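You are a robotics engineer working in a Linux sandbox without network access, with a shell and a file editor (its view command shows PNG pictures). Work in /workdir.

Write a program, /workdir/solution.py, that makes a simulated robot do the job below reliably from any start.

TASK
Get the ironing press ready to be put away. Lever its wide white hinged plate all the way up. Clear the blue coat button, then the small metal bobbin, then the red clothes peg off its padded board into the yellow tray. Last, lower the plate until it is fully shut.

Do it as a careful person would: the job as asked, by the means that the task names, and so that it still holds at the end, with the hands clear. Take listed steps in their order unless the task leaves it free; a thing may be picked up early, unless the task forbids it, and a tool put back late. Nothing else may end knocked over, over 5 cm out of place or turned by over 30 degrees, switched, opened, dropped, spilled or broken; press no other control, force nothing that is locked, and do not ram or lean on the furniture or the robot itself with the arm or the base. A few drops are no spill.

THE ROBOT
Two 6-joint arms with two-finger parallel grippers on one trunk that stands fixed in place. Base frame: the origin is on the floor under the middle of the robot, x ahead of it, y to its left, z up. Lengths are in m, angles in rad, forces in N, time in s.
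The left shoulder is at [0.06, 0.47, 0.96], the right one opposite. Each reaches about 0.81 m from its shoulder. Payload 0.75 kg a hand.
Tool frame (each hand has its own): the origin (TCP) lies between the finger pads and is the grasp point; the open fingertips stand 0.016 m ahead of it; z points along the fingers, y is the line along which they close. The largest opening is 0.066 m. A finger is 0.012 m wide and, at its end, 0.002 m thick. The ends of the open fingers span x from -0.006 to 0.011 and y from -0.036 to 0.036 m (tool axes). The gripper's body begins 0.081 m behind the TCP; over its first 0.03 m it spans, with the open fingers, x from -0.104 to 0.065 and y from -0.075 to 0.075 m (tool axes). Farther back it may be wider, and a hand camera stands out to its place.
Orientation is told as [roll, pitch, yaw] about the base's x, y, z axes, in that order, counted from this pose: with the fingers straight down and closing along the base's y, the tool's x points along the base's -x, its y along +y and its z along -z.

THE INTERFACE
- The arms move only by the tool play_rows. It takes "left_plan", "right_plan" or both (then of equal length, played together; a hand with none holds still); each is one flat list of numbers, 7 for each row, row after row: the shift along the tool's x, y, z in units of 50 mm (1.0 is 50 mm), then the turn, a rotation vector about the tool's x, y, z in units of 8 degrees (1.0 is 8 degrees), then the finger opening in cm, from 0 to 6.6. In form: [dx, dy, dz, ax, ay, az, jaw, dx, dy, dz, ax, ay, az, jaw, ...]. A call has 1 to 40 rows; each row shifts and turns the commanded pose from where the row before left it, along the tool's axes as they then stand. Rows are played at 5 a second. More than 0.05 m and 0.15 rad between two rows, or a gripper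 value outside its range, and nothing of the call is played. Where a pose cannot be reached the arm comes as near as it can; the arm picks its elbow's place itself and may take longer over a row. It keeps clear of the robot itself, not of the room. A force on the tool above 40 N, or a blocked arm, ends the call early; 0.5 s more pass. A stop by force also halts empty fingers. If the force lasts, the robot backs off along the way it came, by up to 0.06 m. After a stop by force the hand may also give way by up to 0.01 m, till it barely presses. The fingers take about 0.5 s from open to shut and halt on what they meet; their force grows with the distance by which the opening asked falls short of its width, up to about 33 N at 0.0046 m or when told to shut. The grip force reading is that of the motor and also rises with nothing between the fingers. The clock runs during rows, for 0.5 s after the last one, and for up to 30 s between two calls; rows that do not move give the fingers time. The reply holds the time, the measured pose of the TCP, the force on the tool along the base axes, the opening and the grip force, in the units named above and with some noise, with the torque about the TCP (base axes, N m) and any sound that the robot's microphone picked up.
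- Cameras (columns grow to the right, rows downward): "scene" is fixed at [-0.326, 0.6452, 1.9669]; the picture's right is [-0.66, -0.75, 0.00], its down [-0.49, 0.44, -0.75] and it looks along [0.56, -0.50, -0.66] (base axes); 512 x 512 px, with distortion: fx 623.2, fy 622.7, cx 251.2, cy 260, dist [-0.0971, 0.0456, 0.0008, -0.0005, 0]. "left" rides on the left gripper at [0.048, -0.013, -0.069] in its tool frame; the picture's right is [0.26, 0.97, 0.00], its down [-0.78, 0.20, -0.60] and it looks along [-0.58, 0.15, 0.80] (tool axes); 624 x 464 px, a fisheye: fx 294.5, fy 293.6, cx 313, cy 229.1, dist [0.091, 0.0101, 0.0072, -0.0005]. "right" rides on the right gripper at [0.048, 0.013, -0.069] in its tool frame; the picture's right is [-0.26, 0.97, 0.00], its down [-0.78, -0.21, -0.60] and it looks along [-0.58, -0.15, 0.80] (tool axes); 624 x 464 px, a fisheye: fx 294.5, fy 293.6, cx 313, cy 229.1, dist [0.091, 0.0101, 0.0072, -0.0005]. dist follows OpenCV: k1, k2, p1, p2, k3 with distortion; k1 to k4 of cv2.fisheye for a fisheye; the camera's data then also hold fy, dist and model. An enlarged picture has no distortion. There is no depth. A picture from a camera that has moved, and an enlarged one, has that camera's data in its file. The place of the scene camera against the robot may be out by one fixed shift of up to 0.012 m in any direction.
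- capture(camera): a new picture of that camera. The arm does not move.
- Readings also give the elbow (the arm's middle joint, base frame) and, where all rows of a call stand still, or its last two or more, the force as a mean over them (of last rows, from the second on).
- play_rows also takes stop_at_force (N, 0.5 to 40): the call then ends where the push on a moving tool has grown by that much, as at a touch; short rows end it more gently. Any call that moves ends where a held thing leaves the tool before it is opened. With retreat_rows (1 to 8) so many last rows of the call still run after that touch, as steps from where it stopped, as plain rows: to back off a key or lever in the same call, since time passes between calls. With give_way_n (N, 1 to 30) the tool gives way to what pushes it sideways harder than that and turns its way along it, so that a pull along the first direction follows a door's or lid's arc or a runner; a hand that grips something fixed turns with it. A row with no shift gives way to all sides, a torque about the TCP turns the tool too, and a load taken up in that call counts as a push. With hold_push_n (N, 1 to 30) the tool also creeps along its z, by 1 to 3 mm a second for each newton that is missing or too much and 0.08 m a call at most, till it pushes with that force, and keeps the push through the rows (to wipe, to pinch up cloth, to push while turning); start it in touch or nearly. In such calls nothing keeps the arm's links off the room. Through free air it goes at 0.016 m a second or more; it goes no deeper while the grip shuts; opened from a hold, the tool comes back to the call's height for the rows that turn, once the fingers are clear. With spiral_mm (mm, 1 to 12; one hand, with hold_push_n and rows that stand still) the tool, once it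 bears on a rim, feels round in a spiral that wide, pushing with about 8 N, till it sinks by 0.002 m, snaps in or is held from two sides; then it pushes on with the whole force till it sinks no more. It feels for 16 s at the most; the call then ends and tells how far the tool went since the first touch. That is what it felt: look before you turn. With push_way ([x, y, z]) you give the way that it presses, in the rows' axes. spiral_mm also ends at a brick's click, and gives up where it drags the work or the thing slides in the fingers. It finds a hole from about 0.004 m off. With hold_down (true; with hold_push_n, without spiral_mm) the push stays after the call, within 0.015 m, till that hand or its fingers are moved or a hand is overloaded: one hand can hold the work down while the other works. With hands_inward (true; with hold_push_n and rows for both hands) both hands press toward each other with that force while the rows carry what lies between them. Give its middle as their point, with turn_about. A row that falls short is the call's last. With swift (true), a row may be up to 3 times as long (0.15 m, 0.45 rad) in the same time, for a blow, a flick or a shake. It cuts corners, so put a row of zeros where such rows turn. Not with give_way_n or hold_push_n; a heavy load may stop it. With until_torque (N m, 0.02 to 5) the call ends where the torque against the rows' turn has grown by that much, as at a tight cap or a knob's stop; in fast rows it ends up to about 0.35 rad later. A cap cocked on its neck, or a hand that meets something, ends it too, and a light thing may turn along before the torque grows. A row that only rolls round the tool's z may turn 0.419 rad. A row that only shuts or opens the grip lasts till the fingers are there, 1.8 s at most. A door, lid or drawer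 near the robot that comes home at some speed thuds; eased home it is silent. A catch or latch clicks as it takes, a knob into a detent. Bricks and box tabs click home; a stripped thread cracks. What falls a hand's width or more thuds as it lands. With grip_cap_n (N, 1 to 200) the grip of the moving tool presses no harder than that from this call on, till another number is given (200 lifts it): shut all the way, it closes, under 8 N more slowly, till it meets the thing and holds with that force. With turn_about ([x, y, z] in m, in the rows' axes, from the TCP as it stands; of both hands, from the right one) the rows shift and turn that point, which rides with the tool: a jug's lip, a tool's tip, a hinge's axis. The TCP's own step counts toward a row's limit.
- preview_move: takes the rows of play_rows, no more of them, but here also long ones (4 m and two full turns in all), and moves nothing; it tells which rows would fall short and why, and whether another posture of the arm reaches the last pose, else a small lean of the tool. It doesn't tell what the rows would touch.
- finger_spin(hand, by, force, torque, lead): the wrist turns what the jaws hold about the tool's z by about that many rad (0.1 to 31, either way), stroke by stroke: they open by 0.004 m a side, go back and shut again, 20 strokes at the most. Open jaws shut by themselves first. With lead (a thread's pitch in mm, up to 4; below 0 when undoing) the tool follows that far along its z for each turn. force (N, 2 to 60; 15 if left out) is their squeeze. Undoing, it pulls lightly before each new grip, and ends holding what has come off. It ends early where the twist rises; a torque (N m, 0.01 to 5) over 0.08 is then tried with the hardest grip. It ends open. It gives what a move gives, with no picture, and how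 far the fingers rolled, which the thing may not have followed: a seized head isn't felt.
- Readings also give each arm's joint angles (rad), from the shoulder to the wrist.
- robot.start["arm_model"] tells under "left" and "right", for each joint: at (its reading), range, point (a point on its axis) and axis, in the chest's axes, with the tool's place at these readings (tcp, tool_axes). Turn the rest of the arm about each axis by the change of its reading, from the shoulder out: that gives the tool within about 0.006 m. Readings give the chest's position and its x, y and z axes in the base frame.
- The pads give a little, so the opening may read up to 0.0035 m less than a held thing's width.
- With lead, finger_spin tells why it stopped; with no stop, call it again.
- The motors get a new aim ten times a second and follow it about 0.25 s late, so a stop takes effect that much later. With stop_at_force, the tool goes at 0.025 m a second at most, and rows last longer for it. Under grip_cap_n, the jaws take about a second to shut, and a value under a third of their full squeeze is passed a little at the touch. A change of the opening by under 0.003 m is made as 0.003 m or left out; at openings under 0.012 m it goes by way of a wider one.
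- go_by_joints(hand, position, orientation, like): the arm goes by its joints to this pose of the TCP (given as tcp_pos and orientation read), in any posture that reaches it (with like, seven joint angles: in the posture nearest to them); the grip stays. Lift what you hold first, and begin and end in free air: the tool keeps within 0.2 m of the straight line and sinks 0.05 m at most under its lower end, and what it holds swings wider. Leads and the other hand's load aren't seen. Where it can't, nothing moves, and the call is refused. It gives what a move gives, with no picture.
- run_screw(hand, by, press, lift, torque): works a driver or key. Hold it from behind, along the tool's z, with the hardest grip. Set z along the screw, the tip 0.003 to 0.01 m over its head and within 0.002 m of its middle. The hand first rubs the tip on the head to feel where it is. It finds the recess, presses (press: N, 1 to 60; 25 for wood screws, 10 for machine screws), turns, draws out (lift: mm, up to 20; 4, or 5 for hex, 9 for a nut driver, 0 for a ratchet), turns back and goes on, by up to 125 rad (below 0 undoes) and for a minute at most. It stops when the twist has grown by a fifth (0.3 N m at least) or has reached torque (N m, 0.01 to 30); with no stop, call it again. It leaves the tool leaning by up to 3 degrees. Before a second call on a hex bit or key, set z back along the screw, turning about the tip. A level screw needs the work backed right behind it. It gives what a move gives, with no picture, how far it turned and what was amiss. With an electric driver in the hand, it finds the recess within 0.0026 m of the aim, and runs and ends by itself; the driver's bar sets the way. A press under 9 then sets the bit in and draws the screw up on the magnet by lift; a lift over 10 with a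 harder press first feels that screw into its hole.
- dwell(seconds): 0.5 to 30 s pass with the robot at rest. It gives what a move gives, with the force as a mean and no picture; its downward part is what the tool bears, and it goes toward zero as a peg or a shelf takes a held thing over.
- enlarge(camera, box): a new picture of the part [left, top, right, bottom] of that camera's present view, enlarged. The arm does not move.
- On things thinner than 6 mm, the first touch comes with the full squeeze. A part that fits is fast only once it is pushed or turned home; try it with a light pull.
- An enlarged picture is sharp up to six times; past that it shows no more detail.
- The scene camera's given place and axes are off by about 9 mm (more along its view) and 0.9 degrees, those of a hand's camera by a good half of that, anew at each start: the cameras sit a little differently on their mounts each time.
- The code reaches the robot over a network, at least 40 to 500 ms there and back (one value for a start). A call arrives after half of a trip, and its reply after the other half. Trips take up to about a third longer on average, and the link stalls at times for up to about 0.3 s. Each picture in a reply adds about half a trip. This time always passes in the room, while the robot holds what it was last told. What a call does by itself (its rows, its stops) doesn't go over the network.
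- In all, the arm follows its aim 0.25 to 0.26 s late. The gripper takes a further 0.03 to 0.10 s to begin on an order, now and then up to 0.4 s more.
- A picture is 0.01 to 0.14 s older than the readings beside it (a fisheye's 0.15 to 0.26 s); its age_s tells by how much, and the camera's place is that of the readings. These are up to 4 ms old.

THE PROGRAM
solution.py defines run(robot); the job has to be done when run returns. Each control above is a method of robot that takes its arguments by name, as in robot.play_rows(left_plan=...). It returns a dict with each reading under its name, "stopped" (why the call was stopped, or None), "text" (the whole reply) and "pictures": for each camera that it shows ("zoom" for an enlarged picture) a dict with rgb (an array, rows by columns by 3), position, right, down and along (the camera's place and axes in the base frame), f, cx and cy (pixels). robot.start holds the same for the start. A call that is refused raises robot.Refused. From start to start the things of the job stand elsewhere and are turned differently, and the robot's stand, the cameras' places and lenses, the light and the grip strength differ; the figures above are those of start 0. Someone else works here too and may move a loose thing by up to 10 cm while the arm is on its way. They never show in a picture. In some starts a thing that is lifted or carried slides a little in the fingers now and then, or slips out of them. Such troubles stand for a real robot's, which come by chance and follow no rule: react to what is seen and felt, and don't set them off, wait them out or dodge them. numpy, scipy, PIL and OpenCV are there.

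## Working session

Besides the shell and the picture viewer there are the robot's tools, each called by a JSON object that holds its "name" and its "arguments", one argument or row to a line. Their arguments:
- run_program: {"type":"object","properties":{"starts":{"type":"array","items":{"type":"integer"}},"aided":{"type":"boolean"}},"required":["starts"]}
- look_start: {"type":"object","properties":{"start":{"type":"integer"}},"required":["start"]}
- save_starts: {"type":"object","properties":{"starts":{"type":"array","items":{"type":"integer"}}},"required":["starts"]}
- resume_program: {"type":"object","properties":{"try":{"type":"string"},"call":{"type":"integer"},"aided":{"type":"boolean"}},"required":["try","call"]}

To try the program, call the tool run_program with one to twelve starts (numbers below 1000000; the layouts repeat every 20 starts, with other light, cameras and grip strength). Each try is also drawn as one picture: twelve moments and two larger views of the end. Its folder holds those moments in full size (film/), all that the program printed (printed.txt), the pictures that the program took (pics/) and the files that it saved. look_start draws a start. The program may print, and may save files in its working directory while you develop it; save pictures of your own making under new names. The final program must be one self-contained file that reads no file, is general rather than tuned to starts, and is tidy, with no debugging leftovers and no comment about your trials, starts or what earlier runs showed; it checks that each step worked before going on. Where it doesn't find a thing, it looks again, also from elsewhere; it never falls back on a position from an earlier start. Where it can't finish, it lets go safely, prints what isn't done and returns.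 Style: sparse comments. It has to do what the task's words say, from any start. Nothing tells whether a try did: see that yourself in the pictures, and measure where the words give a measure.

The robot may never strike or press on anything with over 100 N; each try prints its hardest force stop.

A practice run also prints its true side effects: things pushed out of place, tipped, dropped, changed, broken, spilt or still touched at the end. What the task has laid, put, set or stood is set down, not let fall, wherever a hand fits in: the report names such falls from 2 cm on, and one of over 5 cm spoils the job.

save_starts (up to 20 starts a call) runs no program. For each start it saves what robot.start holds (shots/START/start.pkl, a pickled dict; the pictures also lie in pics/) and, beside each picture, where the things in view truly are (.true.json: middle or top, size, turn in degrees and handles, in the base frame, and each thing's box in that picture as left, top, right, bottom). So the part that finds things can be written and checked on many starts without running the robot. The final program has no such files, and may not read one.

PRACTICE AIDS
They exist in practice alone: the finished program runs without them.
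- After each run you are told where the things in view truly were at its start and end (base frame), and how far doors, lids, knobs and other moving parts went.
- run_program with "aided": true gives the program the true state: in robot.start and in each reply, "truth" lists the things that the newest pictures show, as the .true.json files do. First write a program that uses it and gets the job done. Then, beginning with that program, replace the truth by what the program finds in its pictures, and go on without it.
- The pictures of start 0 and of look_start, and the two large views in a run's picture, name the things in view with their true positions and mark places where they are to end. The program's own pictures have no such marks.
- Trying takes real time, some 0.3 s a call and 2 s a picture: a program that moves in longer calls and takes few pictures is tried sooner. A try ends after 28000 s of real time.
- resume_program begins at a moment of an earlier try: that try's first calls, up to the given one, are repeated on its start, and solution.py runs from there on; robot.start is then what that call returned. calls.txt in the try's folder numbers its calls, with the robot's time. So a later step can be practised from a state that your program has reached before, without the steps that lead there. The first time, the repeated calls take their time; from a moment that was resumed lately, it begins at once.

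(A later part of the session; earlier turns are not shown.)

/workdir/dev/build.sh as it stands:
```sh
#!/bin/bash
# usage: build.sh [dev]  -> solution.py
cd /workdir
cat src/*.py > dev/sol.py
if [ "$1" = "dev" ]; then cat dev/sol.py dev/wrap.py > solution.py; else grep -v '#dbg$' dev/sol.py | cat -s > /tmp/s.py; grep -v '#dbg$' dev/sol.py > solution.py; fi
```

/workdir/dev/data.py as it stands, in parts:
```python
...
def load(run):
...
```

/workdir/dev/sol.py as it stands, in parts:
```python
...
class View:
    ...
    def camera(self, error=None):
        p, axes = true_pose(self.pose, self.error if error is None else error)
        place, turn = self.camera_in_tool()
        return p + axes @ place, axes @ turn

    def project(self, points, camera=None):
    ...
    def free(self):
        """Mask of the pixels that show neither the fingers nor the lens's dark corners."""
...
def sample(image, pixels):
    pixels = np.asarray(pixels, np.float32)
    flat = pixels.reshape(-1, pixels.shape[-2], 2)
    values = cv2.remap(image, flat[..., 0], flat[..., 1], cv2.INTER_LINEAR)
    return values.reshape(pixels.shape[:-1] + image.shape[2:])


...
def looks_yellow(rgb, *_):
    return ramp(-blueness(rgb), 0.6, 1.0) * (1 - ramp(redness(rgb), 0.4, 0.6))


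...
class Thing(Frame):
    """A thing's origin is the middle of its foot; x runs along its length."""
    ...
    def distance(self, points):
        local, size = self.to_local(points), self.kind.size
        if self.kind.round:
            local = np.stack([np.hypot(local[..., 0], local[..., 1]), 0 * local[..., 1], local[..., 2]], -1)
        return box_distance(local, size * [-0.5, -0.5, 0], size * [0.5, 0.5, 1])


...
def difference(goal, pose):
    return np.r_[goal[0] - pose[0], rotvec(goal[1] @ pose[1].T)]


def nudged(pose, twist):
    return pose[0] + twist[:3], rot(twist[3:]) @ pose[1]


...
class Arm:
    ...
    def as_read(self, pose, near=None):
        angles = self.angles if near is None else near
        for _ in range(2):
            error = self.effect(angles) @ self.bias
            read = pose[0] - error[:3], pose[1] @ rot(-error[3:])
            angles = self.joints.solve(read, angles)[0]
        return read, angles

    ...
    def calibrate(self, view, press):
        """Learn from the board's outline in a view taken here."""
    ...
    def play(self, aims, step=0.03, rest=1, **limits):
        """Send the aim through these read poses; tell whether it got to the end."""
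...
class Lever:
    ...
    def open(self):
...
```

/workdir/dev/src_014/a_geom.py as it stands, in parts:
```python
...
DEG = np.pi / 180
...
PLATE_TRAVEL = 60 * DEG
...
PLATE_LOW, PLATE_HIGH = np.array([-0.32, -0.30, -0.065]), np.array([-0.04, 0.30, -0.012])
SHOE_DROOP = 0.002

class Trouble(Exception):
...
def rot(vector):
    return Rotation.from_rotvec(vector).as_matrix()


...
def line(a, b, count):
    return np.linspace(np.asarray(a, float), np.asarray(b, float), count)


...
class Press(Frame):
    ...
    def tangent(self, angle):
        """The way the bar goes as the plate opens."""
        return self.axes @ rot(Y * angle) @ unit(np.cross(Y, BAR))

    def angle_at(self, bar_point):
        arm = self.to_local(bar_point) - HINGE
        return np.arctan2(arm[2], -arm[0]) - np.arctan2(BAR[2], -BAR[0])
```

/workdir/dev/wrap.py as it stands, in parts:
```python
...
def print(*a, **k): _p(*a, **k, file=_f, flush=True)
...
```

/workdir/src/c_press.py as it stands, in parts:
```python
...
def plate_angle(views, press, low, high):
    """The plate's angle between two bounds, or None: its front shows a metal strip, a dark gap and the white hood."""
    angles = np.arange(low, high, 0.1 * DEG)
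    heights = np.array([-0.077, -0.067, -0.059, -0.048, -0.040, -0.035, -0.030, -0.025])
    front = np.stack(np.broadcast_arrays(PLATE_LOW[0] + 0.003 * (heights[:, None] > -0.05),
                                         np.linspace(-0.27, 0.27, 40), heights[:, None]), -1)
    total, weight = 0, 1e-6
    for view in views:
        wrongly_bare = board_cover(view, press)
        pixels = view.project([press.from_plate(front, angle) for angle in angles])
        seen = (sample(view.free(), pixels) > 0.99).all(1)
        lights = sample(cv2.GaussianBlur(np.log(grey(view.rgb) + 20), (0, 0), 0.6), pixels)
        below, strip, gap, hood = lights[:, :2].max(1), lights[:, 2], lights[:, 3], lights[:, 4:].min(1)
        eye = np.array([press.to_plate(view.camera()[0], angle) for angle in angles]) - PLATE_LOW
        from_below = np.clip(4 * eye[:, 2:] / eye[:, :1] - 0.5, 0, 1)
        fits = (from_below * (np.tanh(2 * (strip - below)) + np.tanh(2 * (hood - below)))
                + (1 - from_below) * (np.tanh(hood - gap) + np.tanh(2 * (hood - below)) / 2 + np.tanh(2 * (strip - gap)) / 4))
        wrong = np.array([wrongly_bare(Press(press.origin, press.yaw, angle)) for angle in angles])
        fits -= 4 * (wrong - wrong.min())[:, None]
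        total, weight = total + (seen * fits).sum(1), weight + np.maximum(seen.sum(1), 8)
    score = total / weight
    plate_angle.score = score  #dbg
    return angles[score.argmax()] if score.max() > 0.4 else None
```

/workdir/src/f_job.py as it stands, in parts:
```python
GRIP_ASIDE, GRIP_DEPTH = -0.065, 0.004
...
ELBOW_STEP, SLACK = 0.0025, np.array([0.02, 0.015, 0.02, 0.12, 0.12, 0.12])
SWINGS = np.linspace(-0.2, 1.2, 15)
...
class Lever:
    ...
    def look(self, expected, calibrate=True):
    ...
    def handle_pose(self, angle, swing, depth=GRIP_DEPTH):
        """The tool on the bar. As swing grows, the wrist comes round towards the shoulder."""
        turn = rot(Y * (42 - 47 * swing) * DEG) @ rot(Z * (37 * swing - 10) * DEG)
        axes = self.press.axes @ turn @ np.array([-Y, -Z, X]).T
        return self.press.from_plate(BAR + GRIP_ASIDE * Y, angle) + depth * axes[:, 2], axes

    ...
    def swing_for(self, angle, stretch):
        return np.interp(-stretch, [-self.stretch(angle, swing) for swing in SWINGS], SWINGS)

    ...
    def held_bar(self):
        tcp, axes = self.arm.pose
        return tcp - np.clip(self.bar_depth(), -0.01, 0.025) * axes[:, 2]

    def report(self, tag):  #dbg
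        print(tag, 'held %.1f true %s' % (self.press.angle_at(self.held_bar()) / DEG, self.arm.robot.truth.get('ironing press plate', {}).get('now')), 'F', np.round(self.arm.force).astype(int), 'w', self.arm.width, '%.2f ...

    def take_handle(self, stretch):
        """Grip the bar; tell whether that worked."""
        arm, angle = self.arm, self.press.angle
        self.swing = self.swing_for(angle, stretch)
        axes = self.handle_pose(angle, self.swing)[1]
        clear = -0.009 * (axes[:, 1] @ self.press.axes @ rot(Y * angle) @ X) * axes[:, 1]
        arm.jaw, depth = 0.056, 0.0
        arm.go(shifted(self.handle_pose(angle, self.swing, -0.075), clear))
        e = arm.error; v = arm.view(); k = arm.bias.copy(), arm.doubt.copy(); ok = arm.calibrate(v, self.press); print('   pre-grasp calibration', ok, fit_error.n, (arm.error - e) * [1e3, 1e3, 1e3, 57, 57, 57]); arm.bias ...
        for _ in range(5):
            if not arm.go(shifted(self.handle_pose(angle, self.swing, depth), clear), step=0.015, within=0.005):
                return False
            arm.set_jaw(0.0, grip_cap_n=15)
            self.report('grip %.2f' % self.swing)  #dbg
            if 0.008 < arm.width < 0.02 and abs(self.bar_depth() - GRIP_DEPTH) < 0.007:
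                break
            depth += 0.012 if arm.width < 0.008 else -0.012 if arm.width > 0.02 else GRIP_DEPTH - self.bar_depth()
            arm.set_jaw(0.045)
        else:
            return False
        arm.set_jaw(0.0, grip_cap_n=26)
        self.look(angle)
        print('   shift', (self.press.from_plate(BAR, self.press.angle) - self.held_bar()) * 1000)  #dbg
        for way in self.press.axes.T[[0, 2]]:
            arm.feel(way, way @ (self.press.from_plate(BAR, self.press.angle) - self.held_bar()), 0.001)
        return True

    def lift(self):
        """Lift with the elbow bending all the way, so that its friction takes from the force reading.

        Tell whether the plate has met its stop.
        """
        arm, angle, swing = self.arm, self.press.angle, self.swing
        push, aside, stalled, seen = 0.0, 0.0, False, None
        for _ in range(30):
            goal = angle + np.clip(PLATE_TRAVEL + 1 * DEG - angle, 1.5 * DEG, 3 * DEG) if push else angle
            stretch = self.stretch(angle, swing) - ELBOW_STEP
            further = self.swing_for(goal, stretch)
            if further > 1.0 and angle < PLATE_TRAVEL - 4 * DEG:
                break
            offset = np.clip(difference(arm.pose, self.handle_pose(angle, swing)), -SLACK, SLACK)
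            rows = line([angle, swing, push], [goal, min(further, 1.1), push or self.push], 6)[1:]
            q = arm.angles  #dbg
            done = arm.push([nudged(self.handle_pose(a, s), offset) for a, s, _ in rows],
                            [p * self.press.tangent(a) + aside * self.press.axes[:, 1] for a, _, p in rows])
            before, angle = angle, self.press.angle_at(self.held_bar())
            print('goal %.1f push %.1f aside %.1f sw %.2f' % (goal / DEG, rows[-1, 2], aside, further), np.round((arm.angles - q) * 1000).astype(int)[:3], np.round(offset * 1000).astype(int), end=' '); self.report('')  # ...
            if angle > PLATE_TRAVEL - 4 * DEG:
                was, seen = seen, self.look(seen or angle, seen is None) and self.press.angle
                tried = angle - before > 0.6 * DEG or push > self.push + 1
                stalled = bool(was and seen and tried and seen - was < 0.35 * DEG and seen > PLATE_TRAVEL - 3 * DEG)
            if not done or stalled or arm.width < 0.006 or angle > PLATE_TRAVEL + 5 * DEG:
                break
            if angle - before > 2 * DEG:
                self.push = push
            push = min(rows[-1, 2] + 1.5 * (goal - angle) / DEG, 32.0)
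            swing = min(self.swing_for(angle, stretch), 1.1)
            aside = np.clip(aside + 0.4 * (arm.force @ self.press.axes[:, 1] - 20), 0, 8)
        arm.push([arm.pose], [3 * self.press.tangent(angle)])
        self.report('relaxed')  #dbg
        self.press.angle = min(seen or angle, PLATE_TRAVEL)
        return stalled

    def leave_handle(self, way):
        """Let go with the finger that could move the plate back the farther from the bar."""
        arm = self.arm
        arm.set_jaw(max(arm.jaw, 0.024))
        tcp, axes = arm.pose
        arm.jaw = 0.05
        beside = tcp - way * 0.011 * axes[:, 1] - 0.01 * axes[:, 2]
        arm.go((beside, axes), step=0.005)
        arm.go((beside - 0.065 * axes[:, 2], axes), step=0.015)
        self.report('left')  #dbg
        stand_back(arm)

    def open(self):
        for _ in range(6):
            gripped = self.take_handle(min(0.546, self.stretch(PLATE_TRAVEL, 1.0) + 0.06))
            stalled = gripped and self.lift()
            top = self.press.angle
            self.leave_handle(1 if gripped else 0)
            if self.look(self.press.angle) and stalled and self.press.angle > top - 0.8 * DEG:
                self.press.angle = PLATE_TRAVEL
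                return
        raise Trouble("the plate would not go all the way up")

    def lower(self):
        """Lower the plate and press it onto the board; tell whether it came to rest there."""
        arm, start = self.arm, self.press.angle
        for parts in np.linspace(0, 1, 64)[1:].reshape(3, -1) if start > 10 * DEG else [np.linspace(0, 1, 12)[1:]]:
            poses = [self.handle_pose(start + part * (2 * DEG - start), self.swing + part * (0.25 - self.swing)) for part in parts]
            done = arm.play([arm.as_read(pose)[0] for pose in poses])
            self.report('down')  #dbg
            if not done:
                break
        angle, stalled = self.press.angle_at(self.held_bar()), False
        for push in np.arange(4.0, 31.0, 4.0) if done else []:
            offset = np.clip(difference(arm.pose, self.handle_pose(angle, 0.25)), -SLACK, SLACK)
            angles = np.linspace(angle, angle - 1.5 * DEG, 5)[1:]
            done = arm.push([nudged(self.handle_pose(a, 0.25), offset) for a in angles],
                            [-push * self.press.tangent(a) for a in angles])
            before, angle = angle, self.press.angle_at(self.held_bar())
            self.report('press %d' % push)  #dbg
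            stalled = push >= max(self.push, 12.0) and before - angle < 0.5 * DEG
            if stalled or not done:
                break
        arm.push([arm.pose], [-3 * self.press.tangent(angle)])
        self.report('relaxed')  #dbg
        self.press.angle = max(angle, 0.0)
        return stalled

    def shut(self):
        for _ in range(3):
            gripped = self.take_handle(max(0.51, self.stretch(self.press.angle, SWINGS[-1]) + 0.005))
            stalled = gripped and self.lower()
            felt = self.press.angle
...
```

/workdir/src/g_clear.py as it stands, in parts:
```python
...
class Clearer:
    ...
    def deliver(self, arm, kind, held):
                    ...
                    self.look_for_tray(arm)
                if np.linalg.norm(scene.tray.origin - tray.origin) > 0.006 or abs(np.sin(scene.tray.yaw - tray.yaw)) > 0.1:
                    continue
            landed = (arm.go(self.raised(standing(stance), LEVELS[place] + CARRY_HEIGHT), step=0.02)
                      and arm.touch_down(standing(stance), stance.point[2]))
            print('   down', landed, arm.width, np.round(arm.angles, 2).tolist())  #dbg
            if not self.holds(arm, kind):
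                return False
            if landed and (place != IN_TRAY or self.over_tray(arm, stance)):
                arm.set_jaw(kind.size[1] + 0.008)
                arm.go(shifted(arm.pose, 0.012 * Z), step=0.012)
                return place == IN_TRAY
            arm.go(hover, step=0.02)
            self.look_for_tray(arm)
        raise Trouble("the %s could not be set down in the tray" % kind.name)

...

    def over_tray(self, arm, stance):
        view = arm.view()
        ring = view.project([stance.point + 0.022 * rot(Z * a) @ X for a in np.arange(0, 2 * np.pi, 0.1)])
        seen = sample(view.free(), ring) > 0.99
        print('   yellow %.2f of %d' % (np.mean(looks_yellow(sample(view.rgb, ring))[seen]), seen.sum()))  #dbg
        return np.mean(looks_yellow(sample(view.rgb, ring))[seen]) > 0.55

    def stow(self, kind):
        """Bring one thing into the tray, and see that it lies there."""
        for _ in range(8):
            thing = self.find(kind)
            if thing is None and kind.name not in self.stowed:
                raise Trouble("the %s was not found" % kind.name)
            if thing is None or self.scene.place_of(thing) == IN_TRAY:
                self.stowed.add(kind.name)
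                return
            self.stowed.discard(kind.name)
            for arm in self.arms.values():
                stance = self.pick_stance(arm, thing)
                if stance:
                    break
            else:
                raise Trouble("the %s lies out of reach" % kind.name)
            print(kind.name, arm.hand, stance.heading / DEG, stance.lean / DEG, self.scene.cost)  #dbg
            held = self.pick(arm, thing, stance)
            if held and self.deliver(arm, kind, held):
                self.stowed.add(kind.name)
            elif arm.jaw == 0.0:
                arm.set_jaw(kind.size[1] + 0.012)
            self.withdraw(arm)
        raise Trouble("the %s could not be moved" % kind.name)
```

```bash
cd /workdir/dev; python3 - <<'E'
import pickle,glob,numpy as np
for run,a,b in (('017_start1',0,100),('017_start3',30,50)):
  for f in sorted(glob.glob('/workdir/runs/%s/rec*.pkl'%run))[a:b]:
    n,kw,r=pickle.load(open(f,'rb')); T={t['name']:t for t in r.get('truth',[])}
    if n in('capture','start'):
        p=T.get('ironing press plate',{}); print(f[-7:-4],p.get('now'),p.get('pivot'),[(k[-6:],T[k]['centre']) for k in('ironing press','coat button','ironing press heat dial') if k in T])
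print(T.get('ironing press'),T.get('ironing press plate'))
E
```

```text
000 25.0 [0.71, -0.04, 0.95] [('button', [0.47, -0.02, 0.887])]
002 25.0 [0.71, -0.04, 0.95] [('button', [0.47, -0.02, 0.887]), ('t dial', [0.427, 0.09, 0.834])]
004 25.0 [0.71, -0.04, 0.95] [('button', [0.47, -0.02, 0.887]), ('t dial', [0.427, 0.09, 0.834])]
006 25.0 [0.71, -0.04, 0.95] [(' press', [0.57, -0.04, 0.875]), ('button', [0.47, -0.02, 0.887]), ('t dial', [0.427, 0.09, 0.834])]
018 24.6 [0.71, -0.04, 0.95] [(' press', [0.57, -0.04, 0.875]), ('button', [0.47, -0.02, 0.887]), ('t dial', [0.427, 0.09, 0.834])]
031 56.5 [0.71, -0.04, 0.95] [(' press', [0.57, -0.04, 0.875]), ('button', [0.47, -0.02, 0.887]), ('t dial', [0.427, 0.09, 0.834])]
033 59.3 [0.71, -0.04, 0.95] [(' press', [0.57, -0.04, 0.875]), ('button', [0.47, -0.02, 0.887]), ('t dial', [0.427, 0.09, 0.834])]
035 60.0 [0.71, -0.04, 0.95] [(' press', [0.57, -0.04, 0.875]), ('button', [0.47, -0.02, 0.887]), ('t dial', [0.427, 0.09, 0.835])]
037 60.0 [0.712, -0.04, 0.95] [(' press', [0.571, -0.04, 0.877]), ('button', [0.471, -0.02, 0.891]), ('t dial', [0.428, 0.09, 0.838])]
039 60.0 [0.714, -0.04, 0.951] [(' press', [0.572, -0.04, 0.879]), ('button', [0.472, -0.02, 0.894]), ('t dial', [0.428, 0.09, 0.842])]
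041 60.0 [0.715, -0.04, 0.951] [(' press', [0.573, -0.04, 0.881]), ('button', [0.473, -0.02, 0.896]), ('t dial', [0.429, 0.09, 0.845])]
047 59.3 [0.71, -0.04, 0.95] [('button', [0.471, -0.02, 0.887]), ('t dial', [0.428, 0.09, 0.834])]
049 59.3 [0.71, -0.04, 0.95] [(' press', [0.57, -0.04, 0.875]), ('button', [0.471, -0.02, 0.887]), ('t dial', [0.428, 0.09, 0.834])]
065 57.7 [0.71, -0.04, 0.95] [(' press', [0.57, -0.04, 0.875]), ('button', [0.471, -0.02, 0.887]), ('t dial', [0.428, 0.09, 0.834])]
067 57.8 [0.71, -0.04, 0.95] [(' press', [0.57, -0.04, 0.875]), ('button', [0.471, -0.02, 0.887]), ('t dial', [0.428, 0.09, 0.834])]
069 60.0 [0.71, -0.04, 0.95] [(' press', [0.57, -0.04, 0.875]), ('button', [0.471, -0.02, 0.887]), ('t dial', [0.428, 0.09, 0.834])]
071 60.0 [0.712, -0.04, 0.95] [(' press', [0.571, -0.04, 0.877]), ('button', [0.472, -0.02, 0.89]), ('t dial', [0.428, 0.09, 0.838])]
073 60.0 [0.714, -0.04, 0.951] [(' press', [0.572, -0.04, 0.879]), ('button', [0.473, -0.02, 0.894]), ('t dial', [0.429, 0.09, 0.842])]
075 60.0 [0.716, -0.04, 0.951] [(' press', [0.573, -0.04, 0.881]), ('button', [0.474, -0.02, 0.897]), ('t dial', [0.429, 0.09, 0.845])]
077 60.0 [0.718, -0.04, 0.951] [(' press', [0.574, -0.04, 0.883]), ('button', [0.476, -0.02, 0.9]), ('t dial', [0.43, 0.09, 0.85])]
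079 60.0 [0.72, -0.04, 0.951] [(' press', [0.576, -0.04, 0.885]), ('button', [0.477, -0.02, 0.904]), ('t dial', [0.431, 0.09, 0.854])]
081 60.0 [0.723, -0.04, 0.951] [(' press', [0.577, -0.04, 0.888]), ('button', [0.479, -0.02, 0.908]), ('t dial', [0.432, 0.09, 0.858])]
087 55.5 [0.711, -0.04, 0.95] [('button', [0.472, -0.02, 0.887]), ('t dial', [0.428, 0.09, 0.834])]
089 55.5 [0.711, -0.04, 0.95] [(' press', [0.571, -0.04, 0.875]), ('button', [0.472, -0.02, 0.887]), ('t dial', [0.428, 0.09, 0.834])]
095 55.5 [0.711, -0.04, 0.95] [(' press', [0.571, -0.04, 0.875]), ('button', [0.472, -0.02, 0.887]), ('t dial', [0.428, 0.09, 0.834])]
098 59.1 [0.711, -0.04, 0.95] [(' press', [0.571, -0.04, 0.875]), ('button', [0.472, -0.02, 0.887]), ('t dial', [0.428, 0.09, 0.834])]
034 55.9 [0.76, -0.04, 0.95] [(' press', [0.62, -0.04, 0.875]), ('button', [0.52, -0.02, 0.887])]
036 58.8 [0.76, -0.04, 0.95] [(' press', [0.62, -0.04, 0.875]), ('button', [0.52, -0.02, 0.887])]
038 60.0 [0.76, -0.04, 0.95] [(' press', [0.62, -0.04, 0.875]), ('button', [0.52, -0.02, 0.887])]
040 60.0 [0.76, -0.04, 0.95] [(' press', [0.62, -0.04, 0.875]), ('button', [0.52, -0.02, 0.887])]
042 60.0 [0.76, -0.04, 0.95] [(' press', [0.62, -0.04, 0.875]), ('button', [0.52, -0.02, 0.887])]
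048 60.0 [0.76, -0.04, 0.95] [('button', [0.52, -0.02, 0.887])]
None {'name': 'ironing press plate', 'centre': [0.648, -0.04, 1.086], 'handles': [[0.55, -0.04, 1.25]], 'moves': 'turns', 'axis': [0.0, 1.0, 0.0], 'pivot': [0.76, -0.04, 0.95], 'now': 60.0, 'shut_open': [0.0, 60.0]}
```

```bash
cd /workdir
cat > dev/ed.py <<'E'
def edit(p,pairs):
    p='/workdir/src/'+p; s=open(p).read()
    for a,b in pairs:
        assert s.count(a)==1,(p,a,s.count(a))
        s=s.replace(a,b)
    open(p,'w').write(s)
def between(p,a,b,new):
    p='/workdir/src/'+p; s=open(p).read(); i=s.index(a); j=s.index(b,i) if b else len(s)
    open(p,'w').write(s[:i]+new+s[j:])
E
cd dev; python3 - <<'E'
from ed import *
edit('c_press.py',[("    return angles[score.argmax()] if score.max() > 0.4 else None","    best = score.argmax()\n    return angles[best] + SHOE_DROOP * from_below[best, 0] if score[best] > 0.4 else None")])
edit('a_geom.py',[("SHOE_DROOP = 0.002","SHOE_DROOP = 1 * DEG")])
between('f_job.py',"    def lift(self):","    def leave_handle",'''    def lift(self):
        """Lift with the elbow bending all the way, so that its friction takes from the force reading.

        The last degrees go by sight, as a push against the plate's stop would rock the whole press.
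        Tell whether the plate got there.
        """
        arm, angle, swing = self.arm, self.press.angle, self.swing
        push, aside, seen, arrived = 0.0, 0.0, None, False
        for _ in range(30):
            goal = angle + np.clip(PLATE_TRAVEL + 0.4 * DEG - (seen or angle), 1 * DEG, 3 * DEG) if push else angle
            stretch = self.stretch(angle, swing) - ELBOW_STEP
            further = self.swing_for(goal, stretch)
            if further > 1.0 and angle < PLATE_TRAVEL - 4 * DEG:
                break
            offset = np.clip(difference(arm.pose, self.handle_pose(angle, swing)), -SLACK, SLACK)
            rows = line([angle, swing, push], [goal, min(further, 1.1), push or self.push], 6)[1:]
            done = arm.push([nudged(self.handle_pose(a, s), offset) for a, s, _ in rows],
                            [p * self.press.tangent(a) + aside * self.press.axes[:, 1] for a, _, p in rows])
            before, angle = angle, self.press.angle_at(self.held_bar())
            self.report('goal %.1f push %.1f sw %.2f' % (goal / DEG, rows[-1, 2], further))  #dbg
            if angle > PLATE_TRAVEL - 7 * DEG:
                was, seen = seen, self.look(seen or angle, seen is None) and self.press.angle
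                stalled = was and seen and push > self.push + 1 and seen - was < 0.3 * DEG
                arrived = seen > PLATE_TRAVEL - (1.8 if stalled or not done else 0.3) * DEG
            if arrived or not done or arm.width < 0.006 or angle > PLATE_TRAVEL + 4 * DEG:
                break
            if angle - before > 2 * DEG:
                self.push = push
            push = min(rows[-1, 2] + 1.5 * (goal - angle) / DEG, 32.0)
            swing = min(self.swing_for(angle, stretch), 1.1)
            aside = np.clip(aside + 0.4 * (arm.force @ self.press.axes[:, 1] - 20), 0, 8)
        arm.push([arm.pose], [0.3 * self.push * self.press.tangent(angle)])
        self.report('relaxed')  #dbg
        self.press.angle = min(seen or angle, PLATE_TRAVEL)
        return arrived

''')
between('f_job.py',"    def open(self):",None,'''    def open(self):
        for _ in range(6):
            gripped = self.take_handle(min(0.546, self.stretch(PLATE_TRAVEL, 1.0) + 0.06))
            arrived = gripped and self.lift()
            top = self.press.angle
            self.leave_handle(1 if gripped else 0)
            if self.look(top) and self.press.angle > (top - 1 * DEG if arrived else PLATE_TRAVEL - 0.5 * DEG):
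                self.press.angle = min(self.press.angle, PLATE_TRAVEL)
                return
        raise Trouble("the plate would not go all the way up")

    def lower(self):
        """Lower the plate and press it onto the board; tell whether it came to rest there."""
        arm, start, done = self.arm, self.press.angle, True
        parts = np.linspace(0, 1, int(start / DEG) + 8)[1:]
        for some in np.array_split(parts, len(parts) // 24 + 1):
            poses = [self.handle_pose(start + part * (3 * DEG - start), self.swing + part * (0.25 - self.swing)) for part in some]
            done = done and arm.play([arm.as_read(pose)[0] for pose in poses])
            self.report('down')  #dbg
        angle, push, rests = self.press.angle_at(self.held_bar()), 2.0, False
        for _ in range(16 if done else 0):
            offset = np.clip(difference(arm.pose, self.handle_pose(angle, 0.25)), -SLACK, SLACK)
            angles = np.linspace(angle, angle - 1 * DEG, 5)[1:]
            done = arm.push([nudged(self.handle_pose(a, 0.25), offset) for a in angles],
                            [-push * self.press.tangent(a) for a in angles])
            before, angle = angle, self.press.angle_at(self.held_bar())
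            self.report('press %d' % push)  #dbg
            stalled = before - angle < 0.25 * DEG
            rests = not done or (stalled and push >= (max(self.push - 8, 5.0) if angle < 1.5 * DEG else 16.0))
            if rests:
                break
            push += 3.0 if stalled else 0.0
        arm.push([arm.pose], [-2 * self.press.tangent(angle)])
        self.report('relaxed')  #dbg
        self.press.angle = max(angle, 0.0)
        return rests

    def shut(self):
        for _ in range(3):
            gripped = self.take_handle(max(0.51, self.stretch(self.press.angle, SWINGS[-1]) + 0.005))
            rests = gripped and self.lower()
            felt = self.press.angle
            self.leave_handle(-1 if gripped else 0)
            self.look(felt)
            if rests and (felt + self.press.angle) / 2 < 1.5 * DEG:
                return
        raise Trouble("the plate would not shut fully")


''')
between('f_job.py',"        e = arm.error; v = arm.view()","        for _ in range(5):",'''        if 10 * DEG < angle < 40 * DEG:
            arm.calibrate(arm.view(), self.press)
''')
edit('f_job.py',[("arm.jaw, depth = 0.056, 0.0","arm.jaw, depth = 0.056, GRIP_DEPTH"),
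 ("'w', self.arm.width, '%.2f' % self.arm.angles[2])","'w', self.arm.width, '%.2f' % self.arm.angles[2], 'bz', self.arm.robot.truth.get('coat button', {}).get('centre', [0] * 3)[2])")])
between('g_clear.py',"    def over_tray","    def stow",'''    def over_tray(self, arm, thing):
        """Whether the floor around the held thing is yellow."""
        view = arm.view()
        ring = thing.origin + 0.02 * rot(np.outer(np.arange(0, 2 * np.pi, 0.1), Z)) @ X
        sight = ring + np.linspace(0, 0.2, 6)[:, None, None] * (view.camera()[0] - ring)
        bare = np.min([other.distance(sight) for other in (thing, *self.scene.things.values())], (0, 1)) > 0.003
        pixels = view.project(ring)
        yellow = looks_yellow(sample(view.rgb, pixels))[bare & (sample(view.free(), pixels) > 0.99)]
        print('   yellow %.2f of %d' % (yellow.sum() / max(len(yellow), 1), len(yellow)))  #dbg
        return yellow.sum() >= 0.6 * len(yellow)

''')
edit('g_clear.py',[("self.over_tray(arm, stance)","self.over_tray(arm, Thing(kind, stance.point, stance.heading))")])
E
cd ..; bash dev/build.sh dev
cat > dev/sum.sh <<'E'
#!/bin/bash
# compact summary of the logs of a run number
for d in /workdir/runs/$1_*; do echo "== $(basename $d)"; grep -v "true \[\|   view\|      tray\|held [2-4].\..* w .*bz\|touch\|hover\|lifted\|set down\|down True\|^down" $d/log.txt | cut -c1-100 | sed 's/ score.*//; s/(the readings.*//' ; done
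E
```

```text
(no output)
```

{"name": "run_program", "arguments": {
  "starts": [0,1,7,10],
  "aided": true
}}

```text
start 0: the program ran to its end; ended at 283 s after 169 calls; force stops 0; side effects: none; picture: runs/018_start0/film.png
truly, at the start (base frame, m): ironing press plate middle [0.59, 0.01, 0.998], turned to 25.0 degrees (shut 0.0, open 60.0); coat button middle [0.52, 0.03, 0.887], turned 90.0 degrees; battery tray middle [0.368, 0.245, 0.811], turned 89.0 degrees; empty bobbin middle [0.51, 0.11, 0.891], turned 90.0 degrees; clothes peg middle [0.495, 0.2, 0.89], turned 90.0 degrees; sewing machine stitch dial middle [0.548, 0.58, 1.0], turned to 0.0 degrees (shut 0.0, open 180.0); sewing machine handwheel middle [0.62, 0.518, 1.02], turned to 0.0 degrees (shut 0.0, open 360.0); red thread spool middle [0.64, 0.58, 1.106], turned 90.0 degrees; sewing machine run switch middle [0.547, 0.58, 0.905], turned to -0.0 degrees (shut 0.0, open 50.0); bobbin winder spindle middle [0.63, 0.7, 1.083], turned to 0.0 degrees (shut 0.0, open 360.0)
truly, at the end (base frame, m): ironing press plate middle [0.586, 0.01, 0.921], turned to -0.0 degrees (shut 0.0, open 60.0); coat button middle [0.396, 0.272, 0.806], turned 119.0 degrees; battery tray middle [0.377, 0.258, 0.811], turned 88.0 degrees; empty bobbin middle [0.394, 0.239, 0.81], turned 104.0 degrees; clothes peg middle [0.374, 0.22, 0.809], turned 167.0 degrees
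truly, parts that move: ironing press plate turns from 0 (shut) to 60 (open) degrees: 25 at the start, -0 to 60 on the way, -0 at the end; sewing machine stitch dial turns from 0 (shut) to 180 (open) degrees: 0 at the start, 0 to 0 on the way, 0 at the end; sewing machine handwheel turns from 0 (shut) to 360 (open) degrees: 0 at the start, 0 to 0 on the way, 0 at the end; sewing machine run switch turns from 0 (shut) to 50 (open) degrees: -0 at the start, -0 to -0 on the way, -0 at the end; bobbin winder spindle turns from 0 (shut) to 360 (open) degrees: 0 at the start, 0 to 0 on the way, 0 at the end; ironing press heating shoe turns from -2 (shut) to 2 (open) degrees: 0.7 at the start, 0 to 1.2 on the way, 0 at the end; right sewing drawer slides from 0 (shut) to 320 (open) mm: 0 at the start, 0 to 0 on the way, 0 at the end; ironing press heat dial turns from 0 (shut) to 180 (open) degrees: 0 at the start, 0 to 0 on the way, 0 at the end

start 1: the program ran to its end; ended at 267 s after 139 calls; force stops 1, the hardest at 40 N; side effects: none; picture: runs/018_start1/film.png
truly, at the start (base frame, m): ironing press plate middle [0.54, -0.04, 0.998], turned to 25.0 degrees (shut 0.0, open 60.0); coat button middle [0.47, -0.02, 0.887], turned 90.0 degrees; battery tray middle [0.326, 0.094, 0.811], turned -91.0 degrees; empty bobbin middle [0.46, 0.06, 0.891], turned 90.0 degrees; clothes peg middle [0.445, 0.15, 0.89], turned 90.0 degrees; sewing machine stitch dial middle [0.498, 0.53, 1.0], turned to 0.0 degrees (shut 0.0, open 180.0); red thread spool middle [0.59, 0.53, 1.106], turned 90.0 degrees; sewing machine handwheel middle [0.57, 0.468, 1.02], turned to 0.0 degrees (shut 0.0, open 360.0); sewing machine run switch middle [0.497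, 0.53, 0.905], turned to -0.0 degrees (shut 0.0, open 50.0); bobbin winder spindle middle [0.58, 0.65, 1.083], turned to 0.0 degrees (shut 0.0, open 360.0); sewing machine winder switch middle [0.57, 0.71, 1.093], turned to -0.0 degrees (shut 0.0, open 50.0); sewing machine middle [0.545, 0.71, 0.97], turned -90.0 degrees
truly, at the end (base frame, m): ironing press plate middle [0.536, -0.04, 0.921], turned to -0.0 degrees (shut 0.0, open 60.0); coat button middle [0.35, 0.063, 0.806], turned 101.0 degrees; battery tray middle [0.333, 0.097, 0.811], turned -91.0 degrees; empty bobbin middle [0.352, 0.116, 0.81], turned 147.0 degrees; clothes peg middle [0.32, 0.103, 0.819], turned 163.0 degrees; ironing press heat dial middle [0.427, 0.09, 0.834], turned to 0.0 degrees (shut 0.0, open 180.0)
truly, parts that move: ironing press plate turns from 0 (shut) to 60 (open) degrees: 25 at the start, -0 to 59.9 on the way, -0 at the end; sewing machine stitch dial turns from 0 (shut) to 180 (open) degrees: 0 at the start, 0 to 0 on the way, 0 at the end; sewing machine handwheel turns from 0 (shut) to 360 (open) degrees: 0 at the start, 0 to 0 on the way, 0 at the end; sewing machine run switch turns from 0 (shut) to 50 (open) degrees: -0 at the start, -0 to -0 on the way, -0 at the end; bobbin winder spindle turns from 0 (shut) to 360 (open) degrees: 0 at the start, 0 to 0 on the way, 0 at the end; sewing machine winder switch turns from 0 (shut) to 50 (open) degrees: -0 at the start, -0 to -0 on the way, -0 at the end; ironing press heat dial turns from 0 (shut) to 180 (open) degrees: 0 at the start, 0 to 0 on the way, 0 at the end; ironing press heating shoe turns from -2 (shut) to 2 (open) degrees: 0.7 at the start, 0 to 1.2 on the way, 0 at the end

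start 7: the program ran to its end; ended at 231 s after 149 calls; force stops 1, the hardest at 40 N; side effects: none; picture: runs/018_start7/film.png
truly, at the start (base frame, m): ironing press plate middle [0.54, 0.01, 0.998], turned to 25.0 degrees (shut 0.0, open 60.0); coat button middle [0.47, 0.03, 0.887], turned 90.0 degrees; battery tray middle [0.318, 0.179, 0.811], turned 91.0 degrees; empty bobbin middle [0.46, 0.11, 0.891], turned 90.0 degrees; clothes peg middle [0.445, 0.2, 0.89], turned 90.0 degrees; sewing machine stitch dial middle [0.498, 0.58, 1.0], turned to 0.0 degrees (shut 0.0, open 180.0); sewing machine handwheel middle [0.57, 0.518, 1.02], turned to 0.0 degrees (shut 0.0, open 360.0); red thread spool middle [0.59, 0.58, 1.106], turned 90.0 degrees; sewing machine run switch middle [0.497, 0.58, 0.905], turned to -0.0 degrees (shut 0.0, open 50.0); bobbin winder spindle middle [0.58, 0.7, 1.083], turned to 0.0 degrees (shut 0.0, open 360.0); sewing machine middle [0.545, 0.76, 0.97], turned -90.0 degrees
truly, at the end (base frame, m): ironing press plate middle [0.536, 0.01, 0.921], turned to -0.0 degrees (shut 0.0, open 60.0); coat button middle [0.342, 0.144, 0.806], turned 89.0 degrees; battery tray middle [0.322, 0.178, 0.811], turned 90.0 degrees; empty bobbin middle [0.343, 0.216, 0.81], turned 92.0 degrees; clothes peg middle [0.323, 0.176, 0.809], turned 155.0 degrees; ironing press heat dial middle [0.427, 0.14, 0.834], turned to 0.0 degrees (shut 0.0, open 180.0)
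truly, parts that move: ironing press plate turns from 0 (shut) to 60 (open) degrees: 25 at the start, -0 to 60 on the way, -0 at the end; sewing machine stitch dial turns from 0 (shut) to 180 (open) degrees: 0 at the start, 0 to 0 on the way, 0 at the end; sewing machine handwheel turns from 0 (shut) to 360 (open) degrees: 0 at the start, 0 to 0 on the way, 0 at the end; sewing machine run switch turns from 0 (shut) to 50 (open) degrees: -0 at the start, -0 to -0 on the way, -0 at the end; bobbin winder spindle turns from 0 (shut) to 360 (open) degrees: 0 at the start, 0 to 0 on the way, 0 at the end; ironing press heating shoe turns from -2 (shut) to 2 (open) degrees: 0.7 at the start, 0 to 1.2 on the way, 0 at the end; ironing press heat dial turns from 0 (shut) to 180 (open) degrees: 0 at the start, 0 to 0 on the way, 0 at the end; right sewing drawer slides from 0 (shut) to 320 (open) mm: 0 at the start, 0 to 0 on the way, 0 at the end

start 10: the program ran to its end; ended at 267 s after 144 calls; force stops 1, the hardest at 40 N; side effects: none; picture: runs/018_start10/film.png
truly, at the start (base frame, m): ironing press plate middle [0.59, 0.01, 0.998], turned to 25.0 degrees (shut 0.0, open 60.0); coat button middle [0.52, 0.03, 0.887], turned 90.0 degrees; battery tray middle [0.39, 0.21, 0.811], turned 90.0 degrees; empty bobbin middle [0.51, 0.11, 0.891], turned 90.0 degrees; clothes peg middle [0.495, 0.2, 0.89], turned 90.0 degrees; sewing machine stitch dial middle [0.548, 0.58, 1.0], turned to 0.0 degrees (shut 0.0, open 180.0); sewing machine handwheel middle [0.62, 0.518, 1.02], turned to 0.0 degrees (shut 0.0, open 360.0); red thread spool middle [0.64, 0.58, 1.106], turned 90.0 degrees; sewing machine run switch middle [0.547, 0.58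, 0.905], turned to -0.0 degrees (shut 0.0, open 50.0); bobbin winder spindle middle [0.63, 0.7, 1.083], turned to 0.0 degrees (shut 0.0, open 360.0)
truly, at the end (base frame, m): ironing press plate middle [0.586, 0.01, 0.921], turned to -0.0 degrees (shut 0.0, open 60.0); coat button middle [0.411, 0.199, 0.806], turned 135.0 degrees; battery tray middle [0.391, 0.218, 0.811], turned 90.0 degrees; empty bobbin middle [0.409, 0.235, 0.81], turned 112.0 degrees; clothes peg middle [0.378, 0.189, 0.819], turned 162.0 degrees
truly, parts that move: ironing press plate turns from 0 (shut) to 60 (open) degrees: 25 at the start, -0 to 60 on the way, -0 at the end; sewing machine stitch dial turns from 0 (shut) to 180 (open) degrees: 0 at the start, 0 to 0 on the way, 0 at the end; sewing machine handwheel turns from 0 (shut) to 360 (open) degrees: 0 at the start, 0 to 0 on the way, 0 at the end; sewing machine run switch turns from 0 (shut) to 50 (open) degrees: -0 at the start, -0 to -0 on the way, -0 at the end; bobbin winder spindle turns from 0 (shut) to 360 (open) degrees: 0 at the start, 0 to 0 on the way, 0 at the end; ironing press heating shoe turns from -2 (shut) to 2 (open) degrees: 0.7 at the start, -0 to 1.2 on the way, -0 at the end; right sewing drawer slides from 0 (shut) to 320 (open) mm: 0 at the start, 0 to 0 on the way, 0 at the end; ironing press heat dial turns from 0 (shut) to 180 (open) degrees: 0 at the start, 0 to 0 on the way, 0 at the end
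```

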